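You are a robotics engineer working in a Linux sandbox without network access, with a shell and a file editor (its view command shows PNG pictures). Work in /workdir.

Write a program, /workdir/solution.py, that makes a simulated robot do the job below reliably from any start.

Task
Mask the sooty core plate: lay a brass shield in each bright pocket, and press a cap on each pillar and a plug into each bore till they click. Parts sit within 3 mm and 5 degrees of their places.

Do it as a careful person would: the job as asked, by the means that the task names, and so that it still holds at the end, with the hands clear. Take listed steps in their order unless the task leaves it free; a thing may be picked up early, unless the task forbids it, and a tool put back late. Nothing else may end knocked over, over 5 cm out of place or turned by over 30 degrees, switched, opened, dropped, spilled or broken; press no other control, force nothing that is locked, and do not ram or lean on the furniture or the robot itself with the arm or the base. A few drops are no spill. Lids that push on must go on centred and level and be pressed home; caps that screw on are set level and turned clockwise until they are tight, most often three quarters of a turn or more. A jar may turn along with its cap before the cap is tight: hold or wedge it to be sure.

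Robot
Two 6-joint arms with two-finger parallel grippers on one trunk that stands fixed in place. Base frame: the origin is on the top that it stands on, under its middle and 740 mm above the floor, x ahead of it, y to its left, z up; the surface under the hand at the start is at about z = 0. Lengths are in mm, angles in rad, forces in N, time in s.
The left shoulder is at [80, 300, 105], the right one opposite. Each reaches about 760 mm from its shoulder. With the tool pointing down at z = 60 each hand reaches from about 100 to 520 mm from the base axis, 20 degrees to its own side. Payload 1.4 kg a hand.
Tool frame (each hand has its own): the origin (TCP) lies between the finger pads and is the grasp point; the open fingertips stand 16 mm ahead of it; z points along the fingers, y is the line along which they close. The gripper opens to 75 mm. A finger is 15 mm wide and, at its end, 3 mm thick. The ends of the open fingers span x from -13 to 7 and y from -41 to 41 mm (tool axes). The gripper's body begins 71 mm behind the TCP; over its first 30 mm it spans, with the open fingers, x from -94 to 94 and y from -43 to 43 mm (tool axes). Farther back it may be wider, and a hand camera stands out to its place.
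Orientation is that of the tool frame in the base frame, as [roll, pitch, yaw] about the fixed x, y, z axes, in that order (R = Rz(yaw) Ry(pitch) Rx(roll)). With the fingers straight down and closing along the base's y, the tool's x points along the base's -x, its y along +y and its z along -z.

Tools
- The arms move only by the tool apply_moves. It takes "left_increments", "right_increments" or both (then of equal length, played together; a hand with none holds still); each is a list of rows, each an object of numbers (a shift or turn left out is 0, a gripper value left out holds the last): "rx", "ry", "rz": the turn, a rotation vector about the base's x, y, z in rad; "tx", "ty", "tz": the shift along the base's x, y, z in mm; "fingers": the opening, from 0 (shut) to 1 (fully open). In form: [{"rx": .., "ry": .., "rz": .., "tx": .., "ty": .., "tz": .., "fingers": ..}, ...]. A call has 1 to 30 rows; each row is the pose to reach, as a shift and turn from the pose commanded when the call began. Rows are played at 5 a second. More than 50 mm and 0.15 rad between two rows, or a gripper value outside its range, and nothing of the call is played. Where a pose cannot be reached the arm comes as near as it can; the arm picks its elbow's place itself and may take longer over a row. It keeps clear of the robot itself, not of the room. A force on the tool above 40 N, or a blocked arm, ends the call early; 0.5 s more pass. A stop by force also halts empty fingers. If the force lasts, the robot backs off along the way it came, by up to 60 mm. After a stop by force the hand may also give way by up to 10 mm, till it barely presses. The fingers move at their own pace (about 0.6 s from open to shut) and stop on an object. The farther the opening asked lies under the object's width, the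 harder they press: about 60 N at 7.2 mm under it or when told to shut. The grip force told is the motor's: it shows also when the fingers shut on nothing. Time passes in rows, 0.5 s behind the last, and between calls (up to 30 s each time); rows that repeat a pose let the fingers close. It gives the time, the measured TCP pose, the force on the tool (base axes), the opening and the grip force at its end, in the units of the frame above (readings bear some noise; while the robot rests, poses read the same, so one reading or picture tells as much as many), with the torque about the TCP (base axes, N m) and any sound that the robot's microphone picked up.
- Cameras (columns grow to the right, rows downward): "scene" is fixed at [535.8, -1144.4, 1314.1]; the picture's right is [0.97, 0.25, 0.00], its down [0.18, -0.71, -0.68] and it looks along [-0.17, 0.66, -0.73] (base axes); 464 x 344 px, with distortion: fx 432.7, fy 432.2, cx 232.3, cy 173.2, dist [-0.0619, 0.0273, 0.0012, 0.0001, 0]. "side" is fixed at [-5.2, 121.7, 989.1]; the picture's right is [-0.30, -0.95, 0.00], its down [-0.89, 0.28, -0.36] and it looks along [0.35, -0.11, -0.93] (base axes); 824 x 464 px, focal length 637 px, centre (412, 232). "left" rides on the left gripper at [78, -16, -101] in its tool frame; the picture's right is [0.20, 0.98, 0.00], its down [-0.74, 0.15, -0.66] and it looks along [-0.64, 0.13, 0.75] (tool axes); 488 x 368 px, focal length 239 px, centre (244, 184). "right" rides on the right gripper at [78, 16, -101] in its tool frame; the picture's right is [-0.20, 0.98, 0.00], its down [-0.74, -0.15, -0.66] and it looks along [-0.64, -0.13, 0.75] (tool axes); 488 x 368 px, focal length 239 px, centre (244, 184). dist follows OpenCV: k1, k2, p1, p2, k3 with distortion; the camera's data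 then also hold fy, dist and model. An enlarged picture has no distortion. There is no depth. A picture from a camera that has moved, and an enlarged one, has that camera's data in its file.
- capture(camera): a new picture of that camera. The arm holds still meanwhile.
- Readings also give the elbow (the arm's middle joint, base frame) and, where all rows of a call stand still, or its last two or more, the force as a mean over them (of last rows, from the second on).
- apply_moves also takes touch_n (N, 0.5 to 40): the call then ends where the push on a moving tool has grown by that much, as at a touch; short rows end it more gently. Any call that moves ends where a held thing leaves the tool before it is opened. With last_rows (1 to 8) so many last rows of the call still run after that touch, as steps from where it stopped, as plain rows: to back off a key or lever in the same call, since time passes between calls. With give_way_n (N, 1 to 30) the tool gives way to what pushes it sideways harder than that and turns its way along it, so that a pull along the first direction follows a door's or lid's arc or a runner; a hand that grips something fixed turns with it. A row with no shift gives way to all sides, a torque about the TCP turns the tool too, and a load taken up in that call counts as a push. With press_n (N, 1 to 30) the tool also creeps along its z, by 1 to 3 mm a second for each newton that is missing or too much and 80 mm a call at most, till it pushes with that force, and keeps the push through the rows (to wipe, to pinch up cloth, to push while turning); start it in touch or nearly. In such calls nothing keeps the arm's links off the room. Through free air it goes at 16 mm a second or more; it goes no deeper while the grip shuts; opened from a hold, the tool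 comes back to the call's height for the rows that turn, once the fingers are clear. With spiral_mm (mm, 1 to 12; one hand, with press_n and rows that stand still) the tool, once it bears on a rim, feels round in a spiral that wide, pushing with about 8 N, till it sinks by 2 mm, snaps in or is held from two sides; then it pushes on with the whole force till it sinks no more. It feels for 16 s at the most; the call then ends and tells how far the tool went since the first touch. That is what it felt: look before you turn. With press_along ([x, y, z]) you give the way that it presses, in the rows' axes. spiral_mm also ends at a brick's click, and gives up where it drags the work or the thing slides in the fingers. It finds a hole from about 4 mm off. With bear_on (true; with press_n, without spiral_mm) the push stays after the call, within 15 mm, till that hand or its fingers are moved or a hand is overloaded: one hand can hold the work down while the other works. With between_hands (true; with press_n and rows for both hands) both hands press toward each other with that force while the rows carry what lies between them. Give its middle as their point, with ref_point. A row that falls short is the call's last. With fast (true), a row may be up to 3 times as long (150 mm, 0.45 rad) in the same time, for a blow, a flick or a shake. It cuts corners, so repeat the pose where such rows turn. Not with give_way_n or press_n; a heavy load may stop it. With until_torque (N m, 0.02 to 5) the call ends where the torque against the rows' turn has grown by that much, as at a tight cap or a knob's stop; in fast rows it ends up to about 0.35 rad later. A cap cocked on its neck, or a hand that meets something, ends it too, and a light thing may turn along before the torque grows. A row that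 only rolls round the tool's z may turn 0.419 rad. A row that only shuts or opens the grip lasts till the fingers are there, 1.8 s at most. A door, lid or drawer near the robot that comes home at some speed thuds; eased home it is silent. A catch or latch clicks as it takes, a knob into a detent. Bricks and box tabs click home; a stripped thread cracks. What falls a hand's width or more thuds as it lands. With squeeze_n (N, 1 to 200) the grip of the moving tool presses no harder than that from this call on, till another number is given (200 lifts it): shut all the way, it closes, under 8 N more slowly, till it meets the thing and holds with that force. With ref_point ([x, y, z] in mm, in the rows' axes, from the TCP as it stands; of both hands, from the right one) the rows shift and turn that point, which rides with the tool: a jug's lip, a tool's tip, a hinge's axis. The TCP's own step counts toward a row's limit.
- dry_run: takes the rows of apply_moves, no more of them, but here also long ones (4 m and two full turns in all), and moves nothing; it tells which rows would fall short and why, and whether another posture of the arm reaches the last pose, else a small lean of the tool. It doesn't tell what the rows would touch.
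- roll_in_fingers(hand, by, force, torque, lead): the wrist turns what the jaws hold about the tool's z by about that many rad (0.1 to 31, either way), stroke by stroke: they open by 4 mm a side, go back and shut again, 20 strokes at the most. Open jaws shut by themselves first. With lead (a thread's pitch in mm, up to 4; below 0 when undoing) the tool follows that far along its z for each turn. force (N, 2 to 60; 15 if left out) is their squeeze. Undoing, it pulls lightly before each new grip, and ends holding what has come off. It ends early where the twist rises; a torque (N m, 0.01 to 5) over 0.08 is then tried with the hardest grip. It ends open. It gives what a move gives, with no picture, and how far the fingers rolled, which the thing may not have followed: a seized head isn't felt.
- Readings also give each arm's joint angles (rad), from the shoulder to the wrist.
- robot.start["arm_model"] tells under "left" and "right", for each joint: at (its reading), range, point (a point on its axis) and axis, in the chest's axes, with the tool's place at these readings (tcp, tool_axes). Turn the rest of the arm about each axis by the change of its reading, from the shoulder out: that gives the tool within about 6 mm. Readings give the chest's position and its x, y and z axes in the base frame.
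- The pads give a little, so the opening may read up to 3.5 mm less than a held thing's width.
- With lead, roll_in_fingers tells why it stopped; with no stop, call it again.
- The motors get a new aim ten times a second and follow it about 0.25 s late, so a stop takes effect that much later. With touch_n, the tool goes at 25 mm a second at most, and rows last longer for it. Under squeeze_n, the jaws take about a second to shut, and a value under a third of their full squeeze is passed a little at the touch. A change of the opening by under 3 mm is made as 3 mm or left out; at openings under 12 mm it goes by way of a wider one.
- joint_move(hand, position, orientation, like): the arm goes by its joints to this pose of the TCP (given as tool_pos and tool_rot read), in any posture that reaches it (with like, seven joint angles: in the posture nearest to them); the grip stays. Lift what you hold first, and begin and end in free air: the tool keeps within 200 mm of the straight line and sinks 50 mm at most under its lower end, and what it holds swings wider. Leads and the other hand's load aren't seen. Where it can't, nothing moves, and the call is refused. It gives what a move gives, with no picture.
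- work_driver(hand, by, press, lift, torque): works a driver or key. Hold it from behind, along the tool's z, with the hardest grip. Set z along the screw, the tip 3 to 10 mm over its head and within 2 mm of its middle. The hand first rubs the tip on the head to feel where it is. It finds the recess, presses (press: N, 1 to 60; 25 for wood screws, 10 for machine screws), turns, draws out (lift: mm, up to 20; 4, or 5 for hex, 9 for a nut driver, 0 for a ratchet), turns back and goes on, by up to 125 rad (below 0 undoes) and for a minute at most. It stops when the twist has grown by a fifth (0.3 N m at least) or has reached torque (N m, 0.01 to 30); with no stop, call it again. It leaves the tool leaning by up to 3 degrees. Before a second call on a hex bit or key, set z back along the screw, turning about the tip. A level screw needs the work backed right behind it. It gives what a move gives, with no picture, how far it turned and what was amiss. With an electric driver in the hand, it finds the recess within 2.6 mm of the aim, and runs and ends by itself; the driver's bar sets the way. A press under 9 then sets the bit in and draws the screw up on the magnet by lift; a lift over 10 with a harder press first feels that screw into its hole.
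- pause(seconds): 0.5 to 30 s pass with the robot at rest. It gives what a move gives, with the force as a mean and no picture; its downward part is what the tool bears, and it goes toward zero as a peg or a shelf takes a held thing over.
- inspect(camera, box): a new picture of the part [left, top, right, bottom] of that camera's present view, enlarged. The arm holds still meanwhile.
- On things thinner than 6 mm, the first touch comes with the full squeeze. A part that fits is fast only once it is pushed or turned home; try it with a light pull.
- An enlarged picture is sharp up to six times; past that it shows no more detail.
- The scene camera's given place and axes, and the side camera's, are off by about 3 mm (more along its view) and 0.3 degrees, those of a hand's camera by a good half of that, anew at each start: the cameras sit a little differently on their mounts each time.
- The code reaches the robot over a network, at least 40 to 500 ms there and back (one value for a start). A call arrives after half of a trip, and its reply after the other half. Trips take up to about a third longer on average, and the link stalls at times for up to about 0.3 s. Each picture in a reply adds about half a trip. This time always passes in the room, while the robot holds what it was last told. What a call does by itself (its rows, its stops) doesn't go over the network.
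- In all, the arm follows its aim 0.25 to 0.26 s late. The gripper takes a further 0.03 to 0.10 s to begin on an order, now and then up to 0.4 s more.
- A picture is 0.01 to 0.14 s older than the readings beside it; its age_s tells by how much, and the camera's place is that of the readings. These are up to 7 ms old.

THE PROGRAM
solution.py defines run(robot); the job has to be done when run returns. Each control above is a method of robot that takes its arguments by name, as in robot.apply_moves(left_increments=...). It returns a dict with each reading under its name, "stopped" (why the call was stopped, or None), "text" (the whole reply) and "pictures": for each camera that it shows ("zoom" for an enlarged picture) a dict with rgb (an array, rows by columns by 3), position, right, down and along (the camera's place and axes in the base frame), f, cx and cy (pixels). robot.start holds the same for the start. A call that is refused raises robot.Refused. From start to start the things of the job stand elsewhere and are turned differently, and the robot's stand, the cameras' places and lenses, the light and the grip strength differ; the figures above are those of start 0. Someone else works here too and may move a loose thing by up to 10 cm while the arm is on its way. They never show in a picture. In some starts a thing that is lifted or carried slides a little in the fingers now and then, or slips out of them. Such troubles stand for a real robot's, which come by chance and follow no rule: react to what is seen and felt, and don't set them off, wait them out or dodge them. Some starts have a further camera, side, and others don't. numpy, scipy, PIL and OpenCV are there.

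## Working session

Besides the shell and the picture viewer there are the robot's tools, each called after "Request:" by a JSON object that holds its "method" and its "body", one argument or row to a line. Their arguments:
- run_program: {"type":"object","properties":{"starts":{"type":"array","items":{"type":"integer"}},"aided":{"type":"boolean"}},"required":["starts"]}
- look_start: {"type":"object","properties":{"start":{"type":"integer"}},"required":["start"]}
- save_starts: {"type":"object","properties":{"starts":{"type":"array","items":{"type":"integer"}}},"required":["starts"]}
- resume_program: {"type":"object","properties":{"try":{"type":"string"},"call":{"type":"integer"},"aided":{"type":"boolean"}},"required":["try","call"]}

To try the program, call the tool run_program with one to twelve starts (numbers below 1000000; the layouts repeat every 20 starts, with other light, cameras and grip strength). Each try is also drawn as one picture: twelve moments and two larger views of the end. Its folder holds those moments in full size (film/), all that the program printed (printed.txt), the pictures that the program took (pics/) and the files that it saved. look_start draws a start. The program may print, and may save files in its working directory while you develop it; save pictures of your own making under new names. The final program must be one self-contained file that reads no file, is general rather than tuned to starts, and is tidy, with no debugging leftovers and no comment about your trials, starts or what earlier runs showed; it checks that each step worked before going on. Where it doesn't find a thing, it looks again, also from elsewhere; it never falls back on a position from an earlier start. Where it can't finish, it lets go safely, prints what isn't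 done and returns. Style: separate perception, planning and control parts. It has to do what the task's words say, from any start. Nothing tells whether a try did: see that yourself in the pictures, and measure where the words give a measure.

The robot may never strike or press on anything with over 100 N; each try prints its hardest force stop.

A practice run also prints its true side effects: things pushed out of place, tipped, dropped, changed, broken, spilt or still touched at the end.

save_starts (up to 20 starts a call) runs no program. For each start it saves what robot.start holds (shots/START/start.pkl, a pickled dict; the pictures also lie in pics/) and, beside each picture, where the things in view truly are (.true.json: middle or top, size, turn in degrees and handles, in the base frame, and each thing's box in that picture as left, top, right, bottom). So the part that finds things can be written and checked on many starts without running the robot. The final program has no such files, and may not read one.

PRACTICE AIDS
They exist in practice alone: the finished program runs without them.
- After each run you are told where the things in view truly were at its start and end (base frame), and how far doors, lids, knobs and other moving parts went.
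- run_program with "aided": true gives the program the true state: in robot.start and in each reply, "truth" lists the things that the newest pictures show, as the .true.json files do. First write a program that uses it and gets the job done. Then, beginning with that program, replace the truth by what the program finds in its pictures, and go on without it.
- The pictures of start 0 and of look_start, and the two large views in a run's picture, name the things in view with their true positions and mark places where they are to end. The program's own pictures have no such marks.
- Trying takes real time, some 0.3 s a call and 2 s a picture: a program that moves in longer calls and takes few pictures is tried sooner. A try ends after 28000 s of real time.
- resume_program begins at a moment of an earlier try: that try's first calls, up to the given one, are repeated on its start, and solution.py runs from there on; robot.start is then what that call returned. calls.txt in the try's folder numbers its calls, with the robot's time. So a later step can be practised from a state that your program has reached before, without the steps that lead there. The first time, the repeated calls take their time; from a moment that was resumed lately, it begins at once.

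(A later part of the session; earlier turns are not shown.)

```bash
cd /workdir; cat src/20_shapes* src/30_edges* src/45_parts*
```

```text
# ----------------------------------------------------------------------------
# Shapes of the hand, the fixture and the parts.  The work frame lies on the
# table under the plate's middle, x across the plate, y along it, z up.
# ----------------------------------------------------------------------------


class Convex:
    """A convex solid, kept as its corners and its face planes."""

    def __init__(self, corners, planes=None):
        self.corners = np.asarray(corners, float)
        if planes is None:
            planes = np.unique(ConvexHull(self.corners).equations.round(5), axis=0)
        self.planes = planes

    def moved(self, matrix):
        normals = self.planes[:, :3] @ matrix[:3, :3].T
        planes = np.column_stack([normals, self.planes[:, 3] - normals @ matrix[:3, 3]])
        return Convex(carry(matrix, self.corners), planes)

    def hides(self, eye, points, margin=0.0):
        """Which points the solid, grown by the margin, hides from the eye."""
        start = self.planes[:, :3] @ eye + self.planes[:, 3] - margin
        rate = (points - eye) @ self.planes[:, :3].T
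        share = -start / np.where(abs(rate) < 1e-9, 1e-9, rate)
        enter = np.where(rate <= -1e-9, share, 0.0).max(1)
        leave = np.where(rate > -1e-9, share, 1.0).min(1)
        return np.maximum(enter, 0.0) < np.minimum(leave, 1.0)


def circle(radius, height, centre=(0.0, 0.0), count=36):
    angles = np.arange(count) * 2 * np.pi / count
    return np.column_stack([centre[0] + radius * np.cos(angles), centre[1] + radius * np.sin(angles),
                            np.full(count, float(height))])


def rectangle(half, height, centre=(0.0, 0.0)):
    signs = np.array([[1, 1], [-1, 1], [-1, -1], [1, -1]], float)
    return np.column_stack([signs * half + centre, np.full(4, float(height))])


def turned(profile, centre=(0.0, 0.0), count=36):
    return Convex(np.vstack([circle(r, z, centre, count) for r, z in profile]))


def block(half, low, high, centre=(0.0, 0.0)):
    return Convex(np.vstack([rectangle(half, low, centre), rectangle(half, high, centre)]))


BOARD_HALF, BOARD_TOP = np.array([130.0, 330.0]), 12.0
PLATE_HALF, PLATE_TOP = np.array([70.0, 105.0]), 36.0
PILLAR_TOP, PILLAR_CHAMFER = 66.3, 1.9
POCKET_FLOOR = 30.0
RING_TOP = 22.0
RINGS = ((-60.0, 270.0, 10.4, 14.4), (80.0, -275.0, 10.4, 14.4),
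         (5.0, -190.0, 6.9, 10.9), (-70.0, -275.0, 6.9, 10.9))
PILLARS = ((48.0, 80.0, 8.0), (-48.0, 80.0, 8.0), (-48.0, -80.0, 8.0), (48.0, -80.0, 11.0))
BORES = ((50.0, 0.0, 6.0), (-50.0, 0.0, 6.0), (0.0, 80.0, 9.5), (0.0, -80.0, 9.5))
ROUND_POCKET = (0.0, -28.0, 20.5)
OBLONG_POCKET = (0.0, 28.0, np.array([25.5, 16.5]))

BOARD = Convex(np.vstack([rectangle(BOARD_HALF - inset, z) for inset, z in
                          ((2.5, 1.0), (0.7, 1.8), (0, 3.5), (0, 10.0), (0.7, 11.7), (2.5, 12.5))]))
PLATE = block(PLATE_HALF, BOARD_TOP + 0.9, PLATE_TOP)
PILLAR_SOLIDS = [turned([(r, PLATE_TOP), (r, PILLAR_TOP)], (x, y), 12) for x, y, r in PILLARS]

# Cuts through one finger: z, least x, greatest x and thickness, in the tool frame.
FINGER_CUTS = ((16, -4, 6, 3), (0, -19, 7, 6), (-20, -38, 8, 11), (-35, -55, 9, 17),
               (-50, -93, 9, 25), (-66, -94, 9, 27))
FINGERS = [Convex([(x, sense * y, z) for z, back, front, thick in FINGER_CUTS
                   for x in (back, front) for y in (0, thick)]) for sense in (1, -1)]
PALM = block((52.0, 45.0), -86.0, -64.0, (-43.0, 0.0))


def hand_solids(tool, gap):
    slides = [tool @ pose(np.eye(3), (0.0, sense * gap / 2, 0.0)) for sense in (1, -1)]
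    return [finger.moved(slide) for finger, slide in zip(FINGERS, slides)] + [PALM.moved(tool)]
# ----------------------------------------------------------------------------
# Perception: fitting the edges of a known shape to pictures
# ----------------------------------------------------------------------------


class Picture:
    """One picture with its lens; the camera's pose is kept apart, as it has to be found."""

    def __init__(self, data, cast=(0.0, 0.0)):
        self.cast = cast
        self.rgb = np.ascontiguousarray(data["rgb"][..., :3], np.float32)
        self.f = float(data["f"])
        self.centre = np.array([data["cx"], data["cy"]], float) - 0.5
        self.size = np.array(self.rgb.shape[1::-1], float)
        left, _, right = np.linalg.svd(np.stack([data["right"], data["down"], data["along"]], 1))
        self.told_pose = pose(left @ right, data["position"])

    def project(self, camera, points):
        local = (points - camera[:3, 3]) @ camera[:3, :3]
        return self.f * local[..., :2] / np.maximum(local[..., 2:], 1e-3) + self.centre

    def rays(self, camera, pixels):
        flat = (np.asarray(pixels, float) - self.centre) / self.f
        return np.concatenate([flat, np.ones(flat.shape[:-1] + (1,))], -1) @ camera[:3, :3].T

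    def contains(self, pixels, border=0.0):
        return np.all((pixels >= border) & (pixels <= self.size - 1 - border), -1)

    def colours_at(self, pixels):
        pixels = np.clip(pixels, -9.0, 9999.0).astype(np.float32)
        return cv2.remap(self.rgb, pixels[..., 0], pixels[..., 1], cv2.INTER_LINEAR,
                         borderMode=cv2.BORDER_REPLICATE)


@dataclass
class Edges:
    """Points on edges.  The colour mix `rise` grows from an edge's left to its right side."""

    points: np.ndarray
    tangents: np.ndarray
    rise: np.ndarray
    group: np.ndarray

    def __getitem__(self, keep):
        return Edges(self.points[keep], self.tangents[keep], self.rise[keep], self.group[keep])

    def __len__(self):
        return len(self.points)

    @staticmethod
    def joined(pieces):
        names = ("points", "tangents", "rise", "group")
        return Edges(*(np.concatenate([getattr(piece, name) for piece in pieces]) for name in names))

    def unhidden(self, eye, solids, margin):
        keep = np.ones(len(self), bool)
        for solid in solids:
            keep &= ~solid.hides(eye, self.points, margin)
        return self[keep]


def loop_edges(corners, spacing, rise, group=0):
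    """Points along a closed line that runs counter-clockwise as the camera sees it."""
    sides = np.roll(corners, -1, 0) - corners
    ends = np.cumsum(np.linalg.norm(sides, axis=1))
    count = max(int(ends[-1] / spacing), 8)
    way = (np.arange(count) + 0.5) * ends[-1] / count
    index = np.searchsorted(ends, way)
    tangents = unit(sides)[index]
    points = corners[index] + sides[index] - tangents * (ends[index] - way)[:, None]
    return Edges(points, tangents, np.tile(np.asarray(rise, float), (count, 1)), np.full(count, group))


def outline_edges(solid, eye, spacing, rise, group=0):
    """The outline of a convex solid as seen from the eye."""
    towards = solid.corners - eye
    ahead = unit(unit(towards).mean(0))
    if (towards @ ahead).min() < 1.0:
        ahead = -UP
    across = unit(np.cross(ahead, (0.37, 0.61, 0.23)))
    flat = towards @ np.column_stack([across, np.cross(across, ahead)]) / (towards @ ahead)[:, None]
    order = cv2.convexHull((1000 * flat).astype(np.float32), returnPoints=False)[:, 0]
    return loop_edges(solid.corners[order], spacing, rise, group)


def edge_normals(picture, camera, edges):
    pixels = picture.project(camera, edges.points)
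    along = unit(picture.project(camera, edges.points + 0.1 * edges.tangents) - pixels)
    return pixels, np.column_stack([-along[:, 1], along[:, 0]])


def edge_strengths(picture, pixels, normals, rise, reach):
    """The signed contrast across each edge, for every shift from -reach to reach pixels."""
    offsets = np.arange(-reach - 1, reach + 2)
    line = pixels[:, None] + offsets[None, :, None] * normals[:, None]
    aside = np.column_stack([normals[:, 1], -normals[:, 0]])[:, None]
    colours = sum(picture.colours_at(line + k * aside) for k in (-1, 0, 1)) / 3
    value = np.einsum("nkc,nc->nk", colours, rise)
    slope = (value[:, 2:] - value[:, :-2]) * picture.contains(line[:, 1:-1], 1.0)
    light = colours.mean(2)
    return slope, slope / ((light[:, 2:] + light[:, :-2]) / 2 + 25.0)


def match_edges(picture, camera, edges, reach):
    """For each edge point in view: how far off its edge lies (pixels) and how clear it is."""
    pixels, normals = edge_normals(picture, camera, edges)
    seen = picture.contains(pixels, 3.0)
    edges, pixels, normals = edges[seen], pixels[seen], normals[seen]
    if not len(edges):
        return edges, normals, np.zeros(0), np.zeros(0)
    slope, contrast = edge_strengths(picture, pixels, normals, edges.rise, reach + 1)
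    before, middle, after = slope[:, :-2], slope[:, 1:-1], slope[:, 2:]
    clear = np.where((middle >= before) & (middle > after), np.clip(contrast[:, 1:-1], 0, 0.6), 0.0)
    offsets = np.arange(-reach, reach + 1)
    best = np.argmax(np.sqrt(clear) * np.exp(-0.5 * (offsets / reach) ** 2), 1)
    rows = np.arange(len(best))
    bend = np.minimum(before + after - 2 * middle, -1e-6)[rows, best]
    fine = np.clip(0.5 * (before - after)[rows, best] / bend, -0.5, 0.5)
    return edges, normals, offsets[best] + fine, np.clip((clear[rows, best] - 0.04) / 0.12, 0.0, 1.0)


def point_rates(picture, camera, points, normals):
    """How far (pixels) an edge moves along its normal for each mm that its point moves."""
    local = (points - camera[:3, 3]) @ camera[:3, :3]
    inward = -np.sum(normals * local[:, :2], 1) / local[:, 2]
    return np.column_stack([normals, inward]) @ camera[:3, :3].T * (picture.f / local[:, 2:])


def robust_step(rates, misses, clear, groups, tolerance, prior, pull):
    """A least-squares step that ignores stray edges; one group counts as a few points at most."""
    weights, step = clear, np.zeros(rates.shape[1])
    crowd = 1.0 + np.bincount(groups, clear)[groups] / 12.0
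    for _ in range(4):
        weights = clear / (1.0 + ((misses - rates @ step) / tolerance) ** 2) ** 2
        weighted = rates.T * (weights / crowd / tolerance**2)
        information = weighted @ rates
        step = np.linalg.solve(information + prior, weighted @ misses + prior @ pull)
    return step, information, weights
# ----------------------------------------------------------------------------
# Perception: finding the parts by colour and fitting their shapes
# ----------------------------------------------------------------------------

# Hues are the logarithms of red and blue over green, counted from the board's hue.
TABLE_HUE = np.array([0.31, -0.46])
# Mixes of red, green and blue that are higher on a part than on anything around it.
TINTS = {"red": (1.0, -1.5, 0.0), "orange": (0.9, -0.7, -1.0), "brass": (-0.25, 1.1, -1.5),
         "blue": (-0.4, -0.9, 0.9), "green": (-0.9, 1.0, -0.6)}


def hues(picture):
    rgb = cv2.GaussianBlur(picture.rgb, (0, 0), 0.7) + 4.0
    return np.log(rgb[..., ::2] / rgb[..., 1:2]), rgb


def board_hue(picture):
    """The board's hue under this camera's colour cast: the bluest common hue that has the table's beside it."""
    hue, rgb = hues(picture)
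    hue = hue[(rgb[..., 1] > 70.0) & (rgb.max(2) < 252.0)]

    def support(centre, width):
        return np.exp(-0.5 * np.sum((hue[::7] - centre) ** 2, 1) / width**2).sum()

    choices = [np.array([red, blue]) for red in np.arange(-0.32, 0.1, 0.02) for blue in np.arange(-0.1, 0.3, 0.02)]
    best = max(choices, key=lambda choice: support(choice, 0.02) * (support(choice + TABLE_HUE, 0.05) + 20.0))
    near = hue[np.linalg.norm(hue - best, axis=1) < 0.06]
    return np.median(near, 0) if len(near) else best


def colour_masks(picture):
    """Where each colour of interest shows."""
    hue, rgb = hues(picture)
    hue = hue - picture.cast
    red, blue = hue[..., 0], hue[..., 1]
    rules = {"red": (red > 0.5) & (blue > -0.62 * red),
             "orange": (red > np.maximum(0.47, 0.32 - 0.23 * blue)) & (blue < -0.62 * red),
             "brass": (red > -0.05) & (red < 0.32 - 0.23 * blue) & (blue < -0.42 - 0.9 * np.minimum(red, 0.4)),
             "board": (np.hypot(red, blue) < 0.1) & (rgb[..., 1] > 45.0),
             "glare": rgb[..., :2].min(2) > 240.0,
             "blue": (blue > 0.22) & (red < 0.15),
             "green": (red < -0.15) & (blue < -0.1) & (red + blue < -0.45)}
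    return {colour: rule & (rgb.max(2) > 20.0) for colour, rule in rules.items()}


class View:
    """A picture whose camera has been placed, with the solids that may hide parts from it."""

    def __init__(self, picture, camera, screens):
        self.picture, self.camera, self.screens = picture, camera, screens
        self.eye = camera[:3, 3]
        self.masks = colour_masks(picture)
        self.covered = self.shadow(screens, 0.01 * picture.f)
        self.near_covered = self.shadow(screens, 0.07 * picture.f)

    def project(self, points):
        return self.picture.project(self.camera, points)

    def scale_at(self, point):
        """Pixels to the millimetre."""
        return self.picture.f / max((point - self.eye) @ self.camera[:3, 2], 1.0)

    def point_at(self, pixel, height):
        ray = self.picture.rays(self.camera, pixel)
        return self.eye + ray * (height - self.eye[2]) / min(ray[2], -1e-3)

    def in_the_open(self, pixel):
        """Whether a part at this pixel would show nearly whole."""
        size = int(15.0 * self.scale_at(self.point_at(pixel, BOARD_TOP + 13.0)))
        column, row = np.rint(pixel).astype(int)
        return (self.picture.contains(pixel, size)
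                and self.covered[row - size:row + size + 1, column - size:column + size + 1].mean() < 0.15)

    def shadow(self, solids, margin=0.0):
        """The pixels that these solids take up."""
        image = np.zeros(self.picture.rgb.shape[:2], np.uint8)
        for solid in solids:
            ahead = (solid.corners - self.eye) @ self.camera[:3, 2] > 5.0
            if ahead.sum() > 2:
                outline = cv2.convexHull(np.clip(self.project(solid.corners[ahead]) * 8, -4e4, 4e4).astype(np.int32))
                cv2.fillConvexPoly(image, outline, 1, shift=3)
                if margin >= 0.5:
                    cv2.polylines(image, [outline], True, 1, int(2 * margin), shift=3)
        return image > 0


def part_outline(part, eye, far_side):
    """The outline of a part.

    A shield's sides mirror what is round them, so its upper face is taken; its near edges gleam,
    so the far ones alone may be asked for.
    """
    kind, solids, tint = part.kind, part.solids, np.array(TINTS[part.kind.colour])
    if kind.face is not None and unit(eye - part.middle) @ part.place[:3, 2] > 0.3:
        face = loop_edges(carry(part.place, kind.face), 1.0, -tint).unhidden(eye, solids[1:], 0.6)
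        nearness = np.sum(np.cross(face.tangents, part.place[:3, 2]) * unit(eye - face.points), 1)
        return face[nearness < 0.15] if far_side else face
    pieces = []
    for solid in solids:
        edges = outline_edges(solid, eye, 1.0, -tint)
        beyond = eye + 2.0 * (edges.points - eye)
        for other in solids:
            if other is not solid:
                keep = ~other.hides(eye, beyond, 0.4)
                edges, beyond = edges[keep], beyond[keep]
        pieces.append(edges)
    return Edges.joined(pieces)


def part_edges(part, view, far_side=False):
    """The outline of a part, less what is hidden."""
    edges = part_outline(part, view.eye, far_side)
    edges = edges.unhidden(view.eye, view.screens, 1.0).unhidden(view.eye, [PLATE], -1.5)
    across = edges.tangents @ view.camera[:3, :2]
    edges.group = np.round(np.arctan2(across[:, 1], across[:, 0]) * 4 / np.pi).astype(int) % 8
    return edges


def with_local_contrast(edges, view, width):
    """The edges, each looking for the change of colour that is seen across it."""
    pixels, normals = edge_normals(view.picture, view.camera, edges)
    sides = pixels[:, None] + normals[:, None] * (width * np.array([[-1.0], [-1.5], [1.0], [1.5]]))
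    colours = view.picture.colours_at(sides)
    change = colours[:, 2:].sum(1) - colours[:, :2].sum(1)
    fitting = np.sum(change * edges.rise, 1, keepdims=True) > 0
    rise = np.where(fitting, 0.6 * unit(change) + 0.3 * edges.rise, edges.rise)
    return Edges(edges.points, edges.tangents, rise, edges.group)


def fit_part(guess, view, doubt, reach=3.0, far_side=False):
    """Refine a part's place.  `doubt` is the covariance of its middle and axes; `reach` is in mm."""
    kind, prior = guess.kind, np.linalg.inv(doubt)
    to_foot = pose(np.eye(3), -kind.middle)
    start = centred = guess.place @ inverse(to_foot)
    finest = 0.15 if kind.face is None else 0.3
    for span, tolerance in ((reach, reach / 2), (reach, reach / 3), (0.6 * reach, reach / 5),
                            (1.2, 0.35), (0.8, 0.05 + finest), (0.6, finest), (0.6, finest)):
        scale = view.scale_at(centred[:3, 3])
        edges = part_edges(Part(kind, centred @ to_foot), view, far_side)
        if span < 1.0 and len(edges):
            edges = with_local_contrast(edges, view, 1.0 + 0.4 * scale)
        edges, normals, misses, clear = match_edges(view.picture, view.camera, edges, int(span * scale) + 2)
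        if len(misses) < 12:
            return replace(guess, share=0.0)
        rates = point_rates(view.picture, view.camera, edges.points, normals)
        rates = np.column_stack([rates, np.cross(edges.points - centred[:3, 3], rates)])
        step, _, weights = robust_step(rates, misses, clear, edges.group, np.hypot(tolerance * scale, 0.5),
                                       prior, difference(start, centred))
        centred = nudged(centred, step)
    return replace(guess, place=centred @ to_foot, share=weights.mean())


def doubt_of(shift, swing, axes=np.eye(3)):
    """A covariance from the spreads along and about these axes."""
    frame = np.kron(np.eye(2), axes)
    return frame * np.concatenate([np.broadcast_to(shift, 3), np.broadcast_to(swing, 3)]) ** 2 @ frame.T


def likely_axes(kind):
    """Ways in which a part may have come to rest."""
    headings = np.arange(16) * np.pi / 8
    spins = (0.0, np.pi / 2) if kind.oblong else (0.0,)
    level = [rot(2, heading) @ rot(1, tilt) for tilt in (0.0, np.pi)
             for heading in (np.arange(12) * np.pi / 12 if kind.oblong else (0.0,))]
    tilts = (1.05, np.pi / 2, 2.1) if kind.clicks else (0.4, np.pi / 2, 2.2)
    return level + [rot(2, heading) @ rot(1, tilt) @ rot(2, spin)
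                    for tilt in tilts for heading in headings for spin in spins]


def rough_places(kind, view, mask, pixel, count):
    """The places near a pixel at which the part's shadow fits the mask best."""
    spot = view.point_at(pixel, BOARD_TOP + 13.0)
    spot = view.point_at(pixel, ground_height(spot) + 13.0)
    shrink = 20.0 / (kind.radius * view.scale_at(spot))
    warp = np.column_stack([shrink * np.eye(2), 56.0 - shrink * np.asarray(pixel)])
    evidence = np.where(mask, 1.0, np.where(view.covered, 0.0, -1.0)).astype(np.float32)
    evidence = cv2.warpAffine(cv2.GaussianBlur(evidence, (0, 0), 0.4 / shrink), warp, (112, 112))
    ranked = []
    for axes in likely_axes(kind):
        part = Part(kind, resting(kind, axes, spot))
        centre = view.project(part.middle)
        stencil = np.zeros((65, 65), np.uint8)
        for solid in kind.solids:
            corners = (view.project(carry(part.place, solid.corners)) - centre) * shrink + 32.0
            cv2.fillConvexPoly(stencil, cv2.convexHull((corners * 8).astype(np.int32)), 1, shift=3)
        fringe = cv2.dilate(stencil, np.ones((7, 7))) - stencil
        scores = cv2.matchTemplate(evidence, (stencil - 0.6 * fringe).astype(np.float32), cv2.TM_CCORR)
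        _, score, _, corner = cv2.minMaxLoc(scores)
        middle = view.point_at(pixel + (np.array(corner) - 24.0) / shrink, part.middle[2])
        ranked.append((score, Part(kind, shifted(part.place, middle - part.middle))))
    return [part for _, part in sorted(ranked, key=lambda entry: -entry[0])[:count]]


def flipped(part):
    return replace(part, place=part.place @ pose(rot(0, np.pi), 2 * part.kind.middle))


def with_mouth_checked(part, view):
    """A cap turned end for end if the end that faces the camera says so: its mouth is dark."""
    kind = part.kind
    facing = unit(view.eye - part.middle) @ part.place[:3, 2]
    end = kind.height * (facing > 0)
    squareness = abs(unit(view.eye - carry(part.place, UP[None] * end)[0]) @ part.place[:3, 2])
    if abs(facing) < 0.3 or squareness < 0.2:
        return part

    def brightness(radius):
        points = carry(part.place, circle(radius, end))
        seen = view.picture.contains(view.project(points))
        for screen in view.screens:
            seen &= ~screen.hides(view.eye, points, 1.0)
        return np.median(view.picture.colours_at(view.project(points[seen])[None])[..., 0]) if seen.sum() > 12 else np.nan

    ratio = brightness(0.65 * kind.mouth) / brightness(0.6 * kind.mouth + 0.4 * kind.grip_radius)
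    if not (ratio < 0.75 or ratio > 0.85):
        return part
    return replace(flipped(part) if (ratio < 0.75) == (facing > 0) else part, end_known=True)


def overlap(part, view, mask):
    """How well the part's shadow and the patch of colour under it agree, from 0 to 1."""
    solids = part.solids
    if ground_height(part.middle) == PLATE_TOP:
        solids = [Convex(np.maximum(solid.corners, (-np.inf, -np.inf, PLATE_TOP)), solid.planes) for solid in solids]
    shadow, around = view.shadow(solids), view.shadow(solids, 4.0 * view.scale_at(part.middle))
    return (mask & shadow).sum() / max(((mask & around) | (shadow & ~view.covered)).sum(), 1)


def edges_met(part, view, tolerance):
    """The share of a part's outline that has an edge of the picture within the tolerance (mm)."""
    reach = int(tolerance * view.scale_at(part.middle)) + 1
    clear = match_edges(view.picture, view.camera, part_edges(part, view), reach)[3]
    return np.sum(clear > 0.3) / max(len(clear), 12)


def fit_on_seat(kind, seat, view, mask):
    """The part as it would stand on a seat, at the height that suits the picture best."""
    guesses = [Part(kind, pose(np.eye(3), seat + height * UP)) for height in np.arange(0.0, kind.entry + 2.0, 2.0)]
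    guess = max(guesses, key=lambda part: overlap(part, view, mask))
    aside, swing = (0.4, 0.04) if kind.clicks else (1.0, 0.08)
    return fit_part(guess, view, doubt_of((aside, aside, 4.0), swing), 2.5)


def fit_level(guess, view):
    """Refine the place of a part whose height and tilt are known."""
    return fit_part(guess, view, doubt_of((2.0, 2.0, 0.05), (0.001, 0.001, 0.1)), 2.5, guess.kind.oblong)


def fit_held(guess, view, mask, tool):
    """The part as it sits in the fingers; it may have slid down in them or, less likely, have swung."""
    kind, axes = guess.kind, tool[:3, :3]
    spin = np.pad(0.04**2 * np.outer(*2 * [guess.place[:3, 2]]), (3, 0))
    if kind.clicks:
        doubt = doubt_of((1.5, 1.0, 1.5), (0.01, 0.05, 0.01), axes)
    else:
        doubt = doubt_of((0.04, 0.04, 2.0), 0.001) + doubt_of((0.0, 0.5, 0.0), 0.0, axes)
    fits = [fit_part(replace(guess, place=shifted(guess.place, -slide * UP)), view, doubt + spin, 2.0, kind.oblong)
            for slide in (0.0, 2.0, 4.5)]
    merits = [fit.share + overlap(fit, view, mask) - 0.03 * i for i, fit in enumerate(fits)]
    if max(merits) < 1.35:
        fits.append(fit_part(guess, view, doubt_of((6.0, 1.0, 6.0), (0.01, 0.3, 0.01), axes) + spin, 7.0))
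        merits.append(fits[-1].share + overlap(fits[-1], view, mask) - 0.2)
    return fits[np.argmax(merits)]


def recognise(kinds, view, mask, pixel):
    """The part that best explains the patch of colour round a pixel."""
    fits = []
    for kind in kinds:
        for guess in rough_places(kind, view, mask, pixel, 8):
            part = fit_part(guess, view, doubt_of(12.0, 0.35))
            sunk = abs(carry(part.place, kind.corners)[:, 2].min() - ground_height(part.middle))
            fits.append((part.share + 2.0 * overlap(part, view, mask) - 0.02 * max(sunk - 14.0, 0.0)
                         + 0.1 * (part.tilt < 0.2), part))
        for seat in kind.seats:
            if np.linalg.norm(view.project(seat + kind.grip) - pixel) < 35.0 * view.scale_at(seat):
                part = fit_on_seat(kind, seat, view, mask)
                fits.append((part.share + 2.0 * overlap(part, view, mask) + 0.15, part))
    part = max(fits, key=lambda entry: entry[0])[1]
    if part.kind.mouth:
        part = with_mouth_checked(replace(part, end_known=False), view)
        part = fit_part(part, view, doubt_of(12.0, 0.35), 1.2)
    return part
```

```bash
cd /workdir; cat src/47_scene* src/40_fixture* src/50_cal*
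```

```text
# ----------------------------------------------------------------------------
# Perception: what is known of the board and the parts on it
# ----------------------------------------------------------------------------


def rough_board(view):
    """The pose of the board in the frame in which the view is placed, up to a half turn."""
    cell, corner = 6.0, np.array([-300.0, -800.0])
    spots = np.stack(np.meshgrid(np.arange(230), np.arange(267), indexing="ij"), -1) * cell + corner
    spots = np.dstack([spots, np.full(spots.shape[:2], BOARD_TOP)])
    pixels = view.project(spots)
    seen = view.picture.contains(pixels) & ((spots - view.eye) @ view.camera[:3, 2] > 30.0)
    columns, rows = np.rint(pixels * seen[..., None]).astype(int).transpose(2, 0, 1)
    evidence = (np.where(view.masks["board"], 1.0, -1.0) * ~view.covered)[rows, columns] * seen
    grid = np.stack(np.meshgrid(*2 * [np.arange(-64, 65) * cell], indexing="ij"), -1)
    best = (-np.inf, None)
    for yaw in np.radians(np.arange(-90, 90, 3)):
        local = abs(grid @ rot(2, yaw)[:2, :2])
        stencil = np.select([np.all(local < half, -1) for half in (PLATE_HALF, BOARD_HALF, BOARD_HALF + 40.0)],
                            [-1.5, 1.0, -0.7])
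        scores = cv2.matchTemplate(evidence.astype(np.float32), stencil.astype(np.float32), cv2.TM_CCORR)
        _, score, _, (column, row) = cv2.minMaxLoc(scores)
        if score > best[0]:
            best = (score, pose(rot(2, yaw), np.append(corner + cell * np.array([row + 64, column + 64]), 0.0)))
    return best[1]


def rough_camera(view):
    """The camera's pose in the work frame, up to a half turn, from the board's colour alone."""
    start = inverse(rough_board(view)) @ view.camera
    spots = np.stack(np.meshgrid(*(np.arange(1, size, 3) for size in view.picture.size.astype(int))), -1).reshape(-1, 2)
    spots = spots[~view.covered[spots[:, 1], spots[:, 0]]]
    evidence = np.where(view.masks["board"][spots[:, 1], spots[:, 0]], 1.0, -1.0)

    def placed(step):
        swung = pose(turn(0.06 * step[3:]), np.zeros(3)) @ start
        height = start[2, 3] + 8.0 * step[2]
        return pose(swung[:3, :3], swung[:3, 3] * height / swung[2, 3] + np.append(20.0 * step[:2], 0.0))

    def within(camera, rays, half, height):
        hits = camera[:2, 3] + rays[:, :2] * ((height - camera[2, 3]) / np.minimum(rays[:, 2:], -1e-3))
        return np.clip(0.5 + (half - abs(hits)).min(1) / 10.0, 0.0, 1.0)

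    def misfit(step):
        camera = placed(step)
        rays = view.picture.rays(camera, spots)
        plate = np.maximum(*(within(camera, rays, PLATE_HALF, height) for height in (BOARD_TOP, PLATE_TOP)))
        return 15.0 * step @ step - evidence @ (within(camera, rays, BOARD_HALF, BOARD_TOP) * (1.0 - plate))

    return placed(minimize(misfit, np.zeros(6), method="BFGS", options={"eps": 0.02, "maxiter": 40}).x)


def first_camera_fit(pictures, told_tool, gap):
    """Find the fixture in a hand's pictures with nothing known.  Gives the fit and how sure its half turn is."""
    told = pictures[0].told_pose
    rough = rough_camera(View(pictures[0], told, hand_solids(told_tool, gap)))
    fits = [fit_camera(pictures, pose(rot(2, half_turn), np.zeros(3)) @ rough, doubt_of(15.0, 0.05),
                       lambda camera: hand_solids(camera @ inverse(told) @ told_tool, gap), reach=12)
            for half_turn in (0.0, np.pi)]
    fits.sort(key=lambda fit: -fit.matched)
    return fits[0], fits[0].matched - fits[1].matched


def seat_near(part):
    """The seat on or over which a part stands, or None."""
    for seat in part.kind.seats:
        offset = part.place[:3, 3] - seat
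        aside = 6.0 if part.kind.clicks else 14.0
        if np.linalg.norm(offset[:2]) < aside and -6.0 < offset[2] < part.kind.entry + 4.0 and part.tilt < 0.4:
            return seat
    return None


def squared_axes(part, leeway):
    """The part's axes with its axis set upright or level, if it is that within the leeway."""
    axis, slope = part.place[:3, 2], wrapped(part.tilt, np.pi / 2)
    tilt = part.tilt - slope * (abs(slope) < leeway)
    return turned_onto(part.place[:3, :3], (rot(2, np.arctan2(axis[1], axis[0])) @ rot(1, tilt))[:, 2])


def settled(part, view):
    """The part lying flat on the ground or in its pocket, if it is seen to be nearly so."""
    kind, seat, axes = part.kind, seat_near(part), squared_axes(part, 0.15)
    if seat is not None:
        if kind.clicks:
            return part
        heading = np.arctan2(axes[1, 0], axes[0, 0])
        sunk = replace(part, place=pose(rot(2, heading - wrapped(heading, np.pi)), seat))
        sunk = fit_part(sunk, view, doubt_of((0.3, 0.3, 0.05), (0.001, 0.001, 0.01)), 1.2)
        fits = edges_met(sunk, view, 0.7) > edges_met(part, view, 0.7) - 0.12
        return sunk if fits and np.linalg.norm(sunk.place[:3, 3] - seat) < 1.5 else part
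    anchor = kind.middle if kind.clicks else kind.face.mean(0)
    pixel = view.project(carry(part.place, anchor[None])[0])
    spot = view.point_at(pixel, carry(resting(kind, axes, part.middle), anchor[None])[0, 2])
    level = replace(part, place=pose(axes, spot - axes @ anchor))
    if np.linalg.norm(level.middle - part.middle) > (5.0 if kind.clicks else 10.0):
        return part
    return fit_level(level, view) if not kind.clicks and level.tilt < 0.01 else level


def colour_patches(view, colour, known):
    """Middles of the patches of a part's size and colour that no known solid explains."""
    scale = view.scale_at(known[0].corners[0]) if known else 1.0
    fresh = view.masks[colour] & ~view.shadow(known, 1.5 + 2.0 * min(scale, 2.0))
    fresh = cv2.morphologyEx(fresh.astype(np.uint8), cv2.MORPH_CLOSE, np.ones((3, 3)))
    _, _, stats, middles = cv2.connectedComponentsWithStats(fresh)
    patches = []
    for area, pixel in zip(stats[1:, 4], middles[1:]):
        spot = view.point_at(pixel, BOARD_TOP + 13.0)
        size = area / view.scale_at(spot) ** 2
        if area > 25 and 90.0 < size < 4500.0 and np.all(abs(spot[:2]) < BOARD_HALF + (220.0, 130.0)):
            patches.append((size, pixel))
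    return [pixel for _, pixel in sorted(patches, key=lambda patch: -patch[0])]


class Scene:
    """The parts whose places are known."""

    def __init__(self):
        self.parts = []

    def of_kind(self, kind):
        return [part for part in self.parts if part.kind is kind]

    def others(self, part):
        return [other for other in self.parts if other is not part]

    def solids(self, apart_from=None):
        return [solid for part in self.others(apart_from) for solid in part.solids]

    def filled(self):
        seats = [seat_near(part) for part in self.parts]
        return [tuple(seat[:2]) for seat in seats if seat is not None]

    def missing(self):
        return [kind for kind in KINDS if len(self.of_kind(kind)) < len(kind.seats)]

    def forget(self, part):
        self.parts = self.others(part)

    def note(self, part):
        """Keep a part, in the place of any that it shows to be gone."""
        self.parts = [other for other in self.parts if np.linalg.norm(other.middle - part.middle) > 15.0]
        alike = self.of_kind(part.kind)
        if len(alike) >= len(part.kind.seats):
            self.forget(max(alike, key=lambda other: seat_near(other) is None))
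        self.parts.append(part)

    def screens_before(self, part, eye):
        """The solids that may stand between the eye and a part."""
        distance = np.linalg.norm(part.middle - eye)
        near = [other for other in self.others(part) if np.linalg.norm(other.middle - eye) < distance + 10.0
                and 15.0 < np.linalg.norm(other.middle - part.middle) < 130.0]
        fixed = [solid for solid in PILLAR_SOLIDS if np.linalg.norm(solid.corners.mean(0) - eye) < distance + 10.0
                 and np.linalg.norm(solid.corners.mean(0)[:2] - part.middle[:2]) > 8.0]
        if ground_height(part.middle) < PLATE_TOP:
            fixed.append(PLATE)
        return [solid for other in near for solid in other.solids] + fixed

    def mask_for(self, part, view):
        """Where a part's colour shows in a view, other than on parts of the same colour."""
        colour = part.kind.colour
        mask = view.masks[colour] | (view.masks["glare"] & (colour == "brass"))
        alike = [solid for other in self.others(part) if other.kind.colour == colour for solid in other.solids]
        return mask & ~(view.shadow(alike, 1.0) & ~view.shadow(part.solids))

    def drop_vanished(self, view):
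        """Forget the parts that should show in this view and do not."""
        for part in list(self.parts):
            if not view.picture.contains(view.project(part.middle), 10.0):
                continue
            points = carry(part.place, 0.6 * (part.kind.solids[-1].corners - part.kind.grip) + part.kind.grip)
            for screen in self.screens_before(part, view.eye):
                points = points[~screen.hides(view.eye, points, 1.0)] if len(points) else points
            pixels = view.project(points)
            columns, rows = np.rint(pixels[view.picture.contains(pixels, 1.0)]).astype(int).T
            shown = ~view.covered[rows, columns]
            if shown.sum() > 0.6 * len(part.kind.solids[-1].corners):
                colours = [part.kind.colour] + ["glare"] * (part.kind.colour == "brass")
                if sum(view.masks[colour][rows, columns] for colour in colours)[shown].mean() < 0.3:
                    self.forget(part)


class Coverage:
    """How much a look at each spot on and round the board is worth while a part is missing."""

    def __init__(self):
        grid = np.stack(np.meshgrid(np.arange(-300, 301, 25.0), np.arange(-400, 401, 25.0)), -1).reshape(-1, 2)
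        self.spots = np.array([(*spot, ground_height(spot) + 12.0) for spot in grid])
        self.usual = np.exp(-np.linalg.norm(np.maximum(abs(grid) - BOARD_HALF, 0.0), axis=1) / 45.0)
        self.worth = self.usual.copy()

    def lost_near(self, point):
        self.worth = self.usual * 0.5 + 4.0 * np.exp(-np.linalg.norm(self.spots[:, :2] - point[:2], axis=1) / 60.0)

    def shown(self, view, camera):
        """The spots that a camera like the view's shows well from this pose."""
        pixels = view.picture.project(camera, self.spots)
        sight = camera[:3, 3] - self.spots
        shown = view.picture.contains(pixels, 20.0) & (unit(sight)[:, 2] > 0.45) & (sight @ camera[:3, 2] < 0.0)
        shown &= (np.linalg.norm(sight, axis=1) < 480.0) & ~PLATE.hides(camera[:3, 3], self.spots)
        columns, rows = np.rint(pixels * shown[:, None]).astype(int).T
        return shown & ~view.near_covered[rows, columns]

    def note(self, view):
        self.worth[self.shown(view, view.camera)] *= 0.15

    def best_spots(self, count):
        """The middles of the regions that are most worth a look."""
        nearness = np.exp(-np.sum((self.spots[:, None, :2] - self.spots[:, :2]) ** 2, 2) / 90.0**2)
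        worth, chosen = self.worth, []
        for _ in range(count):
            chosen.append(np.argmax(nearness @ worth))
            worth = worth * (1.0 - nearness[chosen[-1]])
        return self.spots[chosen]
# ----------------------------------------------------------------------------
# Perception: where a hand's camera is, from the board and the plate
# ----------------------------------------------------------------------------

BRIGHTER = np.full(3, 1 / 3)
WARMER = np.array([0.7, 0.0, -0.7])


def rim_edges(corners, eye, spacing, group, depth, focal):
    """The rim of a hollow, with the width (pixels) of the wall seen under each point."""
    edges = loop_edges(corners, spacing, BRIGHTER, group)
    sight = edges.points - eye
    outward = np.cross(edges.tangents, UP)
    return edges, focal * depth * np.sum(outward * sight, 1) / np.sum(sight**2, 1)


def fixture_edges(eye, focal, filled, with_board=True):
    """The edges of the plate (and board) that show from the eye; filled places are left out."""
    pieces = [outline_edges(PLATE, eye, 4.0, BRIGHTER, 0)]
    top, wall = rim_edges(rectangle(PLATE_HALF, PLATE_TOP), eye, 4.0, 4, PLATE_TOP - BOARD_TOP, focal)
    top.rise[:] = -0.6 * BRIGHTER - WARMER
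    pieces.append(top[wall < -4.0])
    for edges in pieces:
        edges.group += np.round(np.arctan2(edges.tangents[:, 1], edges.tangents[:, 0]) * 2 / np.pi).astype(int) % 4
    for i, (x, y, radius) in enumerate(BORES):
        if (x, y) not in filled:
            pieces.append(loop_edges(circle(radius, PLATE_TOP, (x, y)), 2.0, BRIGHTER, 8 + i))
    for i, (x, y, size) in enumerate((ROUND_POCKET, OBLONG_POCKET)):
        if (x, y) not in filled:
            corners = (rectangle if i else circle)(size, PLATE_TOP, (x, y))
            rim, wall = rim_edges(corners, eye, 3.0, 12 + i, PLATE_TOP - POCKET_FLOOR, focal)
            sunk = (PLATE_TOP - POCKET_FLOOR) * UP + 0.55 * np.cross(rim.tangents, UP)
            floor = Edges(rim.points - (wall > 0)[:, None] * sunk, rim.tangents, -rim.rise, rim.group)
            pieces += [rim[wall > 4.0], floor[(wall < 0.0) | (wall > 3.0)]]
    edges = Edges.joined(pieces)
    if with_board:
        pieces = [outline_edges(BOARD, eye, 7.0, WARMER, 14)]
        heading = np.arctan2(pieces[0].tangents[:, 1], pieces[0].tangents[:, 0])
        pieces[0].group += np.round(heading * 2 / np.pi).astype(int) % 4
        for i, (x, y, inner, outer) in enumerate(RINGS):
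            rim, wall = rim_edges(circle(inner, RING_TOP, (x, y)), eye, 2.5, 18 + i, 10.0, focal)
            brim, side = rim_edges(circle(outer, RING_TOP, (x, y)), eye, 2.5, 18 + i, 10.0, focal)
            brim.rise *= -1
            pieces += [rim[wall > 2.0], brim[side < -2.0]]
        edges = Edges.joined([edges, Edges.joined(pieces).unhidden(eye, [PLATE], 3.0)])
    tops = [loop_edges(circle(r - PILLAR_CHAMFER, PILLAR_TOP, (x, y)), 2.0, -BRIGHTER, 22 + i)
            for i, (x, y, r) in enumerate(PILLARS) if (x, y) not in filled]
    edges = Edges.joined([edges.unhidden(eye, PILLAR_SOLIDS, 2.0)] + tops)
    return edges[abs(edges.tangents[:, 2]) < 0.5]


def best_camera_turn(picture, camera, edges, reach):
    """The small turn of the camera under which the most edges fall on edges of the picture."""
    pixels, normals = edge_normals(picture, camera, edges)
    seen = picture.contains(pixels, 3.0)
    if seen.sum() < 15:
        return camera
    edges, pixels, normals = edges[seen], pixels[seen], normals[seen]
    span = 2 * reach + 4
    contrast = edge_strengths(picture, pixels, normals, edges.rise, span)[1]
    contrast = cv2.dilate(np.clip(contrast, 0.0, 0.3).astype(np.float32), np.ones((1, 3)))
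    contrast = cv2.blur(contrast, (3, 1)) / np.sqrt(1.0 + np.bincount(edges.group)[edges.group] / 12.0)[:, None]
    rates = np.cross(point_rates(picture, camera, edges.points, normals), edges.points - camera[:3, 3])
    grid = np.arange(-reach, reach + 1, 2.0 + reach // 20) / picture.f
    turns = np.stack(np.meshgrid(grid, grid, grid[len(grid) // 2 % 2::2]), -1).reshape(-1, 3) @ camera[:3, :3].T
    index = np.clip(np.rint(turns @ rates.T).astype(np.int32) + span, 0, 2 * span)
    scores = contrast[np.arange(len(edges)), index].sum(1)
    scores *= 1.0 - 0.05 * np.sum(turns**2, 1) * (picture.f / reach) ** 2
    return nudged(camera, np.concatenate([np.zeros(3), turns[np.argmax(scores)]]))


@dataclass
class CameraFit:
    camera: np.ndarray
    information: np.ndarray
    matched: float
    share: float


def fit_camera(pictures, guess, doubt, solids, filled=(), with_board=True, reach=12):
    """Refine the camera's pose; `doubt` is the covariance of the guess, `solids` hide edges."""
    prior = np.linalg.inv(doubt)

    def visible(camera, picture, margin):
        edges = fixture_edges(camera[:3, 3], picture.f, filled, with_board)
        ahead = (edges.points - camera[:3, 3]) @ camera[:3, 2] > 30.0
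        edges = edges[ahead & picture.contains(picture.project(camera, edges.points), -margin)]
        return edges.unhidden(camera[:3, 3], solids(camera), 2.5)

    camera = best_camera_turn(pictures[0], guess, visible(guess, pictures[0], 0), reach)
    information, weights, views = np.zeros((6, 6)), np.zeros(1), []
    for stage, (span, tolerance) in enumerate(((8, 3.0), (6, 2.0), (4, 1.2), (3, 0.8), (3, 0.6), (3, 0.6))):
        if stage % 2 == 0:
            views = [(picture, visible(camera, picture, 8)) for picture in pictures[:1 if stage < 2 else None]]
        rows = []
        for picture, edges in views:
            scale = np.sqrt(picture.f / pictures[0].f)
            edges, normals, misses, clear = match_edges(picture, camera, edges, int(span * scale))
            rates = point_rates(picture, camera, edges.points, normals)
            rates = np.column_stack([-rates, np.cross(rates, edges.points - camera[:3, 3])])
            rows.append((rates / scale, misses / scale, clear, edges.group))
        rates, misses, clear, groups = (np.concatenate(column) for column in zip(*rows))
        if len(misses) < 10:
            return CameraFit(guess, np.zeros((6, 6)), 0.0, 0.0)
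        step, information, weights = robust_step(rates, misses, clear, groups, tolerance, prior,
                                                 difference(guess, camera))
        camera = nudged(camera, step)
    return CameraFit(camera, information, weights.sum(), weights.mean())
# ----------------------------------------------------------------------------
# Perception: where a hand truly is, learnt from what its camera sees
# ----------------------------------------------------------------------------


def gravity_torques(hand, q):
    """The torque (N m) that the arm's own weight puts on each joint, roughly."""
    tool, points, axes = chain(hand, q)
    weights = np.array([0.0, 1.2, 1.0, 0.45, 0.4, 0.7]) * 9.81e-3
    middles = np.vstack([(points[:4] + points[1:5]) / 2, points[4] + 20 * tool[:3, 2],
                         points[4] + 75 * tool[:3, 2] + 4 * tool[:3, 0]])
    levers = np.cumsum((weights[:, None] * middles)[::-1], 0)[::-1]
    levers -= np.cumsum(weights[::-1])[::-1, None] * points
    return np.sum(axes * np.cross(levers, -UP), 1)


@dataclass
class Sighting:
    q: np.ndarray
    play: np.ndarray
    camera: np.ndarray
    weight: np.ndarray


class Calibration:
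    """Maps one arm's joint readings to its true pose in the work frame.

    The unknowns are the base's pose, the joints' zero errors, their sag, their play under
    motion and under weight, and the camera's seat on the hand.
    """

    BASE, ZERO, SAG, PLAY, DROP, SEAT = (slice(6 * i, 6 * i + 6) for i in range(6))
    EXPECTED = np.concatenate([
        np.zeros(12), np.array([0, 0.45, 0.05, 5, 4.5, 0]) * 1e-3,
        np.array([-2.3, -0.3, -0.3, -0.6, -1, -0.8]) * 1e-3,
        np.array([0, 0, 0, 1.4, 1, 0]) * 1e-3, np.zeros(6)])
    SPREAD = np.concatenate([
        (30, 30, 5, 0.013, 0.013, 0.08), (0.01, 0.012, 0.012, 0.03, 0.035, 0.055),
        np.array([1e-3, 0.3, 0.3, 2, 2, 1e-3]) * 1e-3, np.full(6, 5e-4),
        np.array([1e-3, 1e-3, 1e-3, 1.2, 0.5, 1e-3]) * 1e-3, (1.2, 1.2, 1.2, 0.0025, 0.0025, 0.0025)])
    JITTER = np.array([1.2, 0.6, 0.4, 1.0, 1.0, 0.8]) * 1e-3

    def __init__(self, hand, seat, base):
        self.hand, self.told_seat, self.told_base = hand, seat, base
        self.values, self.covariance = self.EXPECTED.copy(), np.diag(self.SPREAD**2)
        self.sightings = []

    @property
    def base(self):
        """The pose of the robot's base frame in the work frame."""
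        return nudged(self.told_base, self.values[self.BASE])

    @property
    def seat(self):
        return nudged(self.told_seat, self.values[self.SEAT])

    def slack_terms(self, q, play):
        load = gravity_torques(self.hand, q)
        return np.hstack([np.diag(term) for term in (np.ones(6), load, play, np.tanh(load / 0.05))])

    def true_joints(self, q, play):
        return q + self.slack_terms(q, play) @ self.values[6:30]

    def tool(self, q, play):
        return self.base @ forward(self.hand, self.true_joints(q, play))

    def readings_for(self, tool, play):
        """The joint readings at which the tool truly stands at the given pose."""
        true = joints_for(self.hand, inverse(self.base) @ tool)
        q = true - self.values[self.ZERO]
        for _ in range(2):
            q = q + true - self.true_joints(q, play)
        return q

    def usual_offset(self):
        return self.values[self.ZERO] + self.values[self.SAG] * (0, 7.5, 5.2, 0.2, 0, 0)

    def rough_tools(self, q):
        """As tool, less exactly, for a stack of readings."""
        return self.base @ forward(self.hand, q + self.usual_offset())

    def rough_readings(self, tools):
        """As readings_for, less exactly, for a stack of poses."""
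        return joints_for(self.hand, inverse(self.base) @ tools) - self.usual_offset()

    def linearised(self, q, play):
        """The camera's pose, its rates by the unknowns and the covariance of its jitter."""
        base = self.base
        tool, points, axes = chain(self.hand, self.true_joints(q, play))
        camera = base @ tool @ self.seat
        eye, points, axes = camera[:3, 3], carry(base, points), axes @ base[:3, :3].T
        joints = np.concatenate([np.cross(axes, eye - points), axes], 1).T
        by_base = np.eye(6)
        by_base[:3, 3:] = np.cross(np.eye(3), eye - base[:3, 3]).T
        by_seat = np.kron(np.eye(2), (base @ tool)[:3, :3])
        rates = np.hstack([by_base, joints @ self.slack_terms(q, play), by_seat])
        return camera, rates, (joints * self.JITTER**2) @ joints.T

    def expected_camera(self, q, play):
        camera, rates, jitter = self.linearised(q, play)
        return camera, rates @ self.covariance @ rates.T + jitter

    def learn(self, q, play, fit):
        noise = np.linalg.inv(fit.information + np.diag([1e-4] * 3 + [1.0] * 3))
        noise += self.linearised(q, play)[2] + np.diag([0.1] * 3 + [4e-4] * 3) ** 2
        self.sightings.append(Sighting(q, play, fit.camera, np.linalg.inv(noise)))
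        for _ in range(3 if len(self.sightings) < 6 else 1):
            information = np.diag(self.SPREAD**-2.0)
            pull = information @ (self.EXPECTED - self.values)
            for sighting in self.sightings[:12] + self.sightings[12:][-48:]:
                camera, rates, _ = self.linearised(sighting.q, sighting.play)
                miss = difference(sighting.camera, camera)
                misfit = miss @ sighting.weight @ miss if len(self.sightings) > 6 else 0.0
                weighted = rates.T @ sighting.weight / max(1.0, misfit / 15.0)
                information += weighted @ rates
                pull += weighted @ miss
            self.covariance = np.linalg.inv(information)
            self.values = self.values + self.covariance @ pull
```

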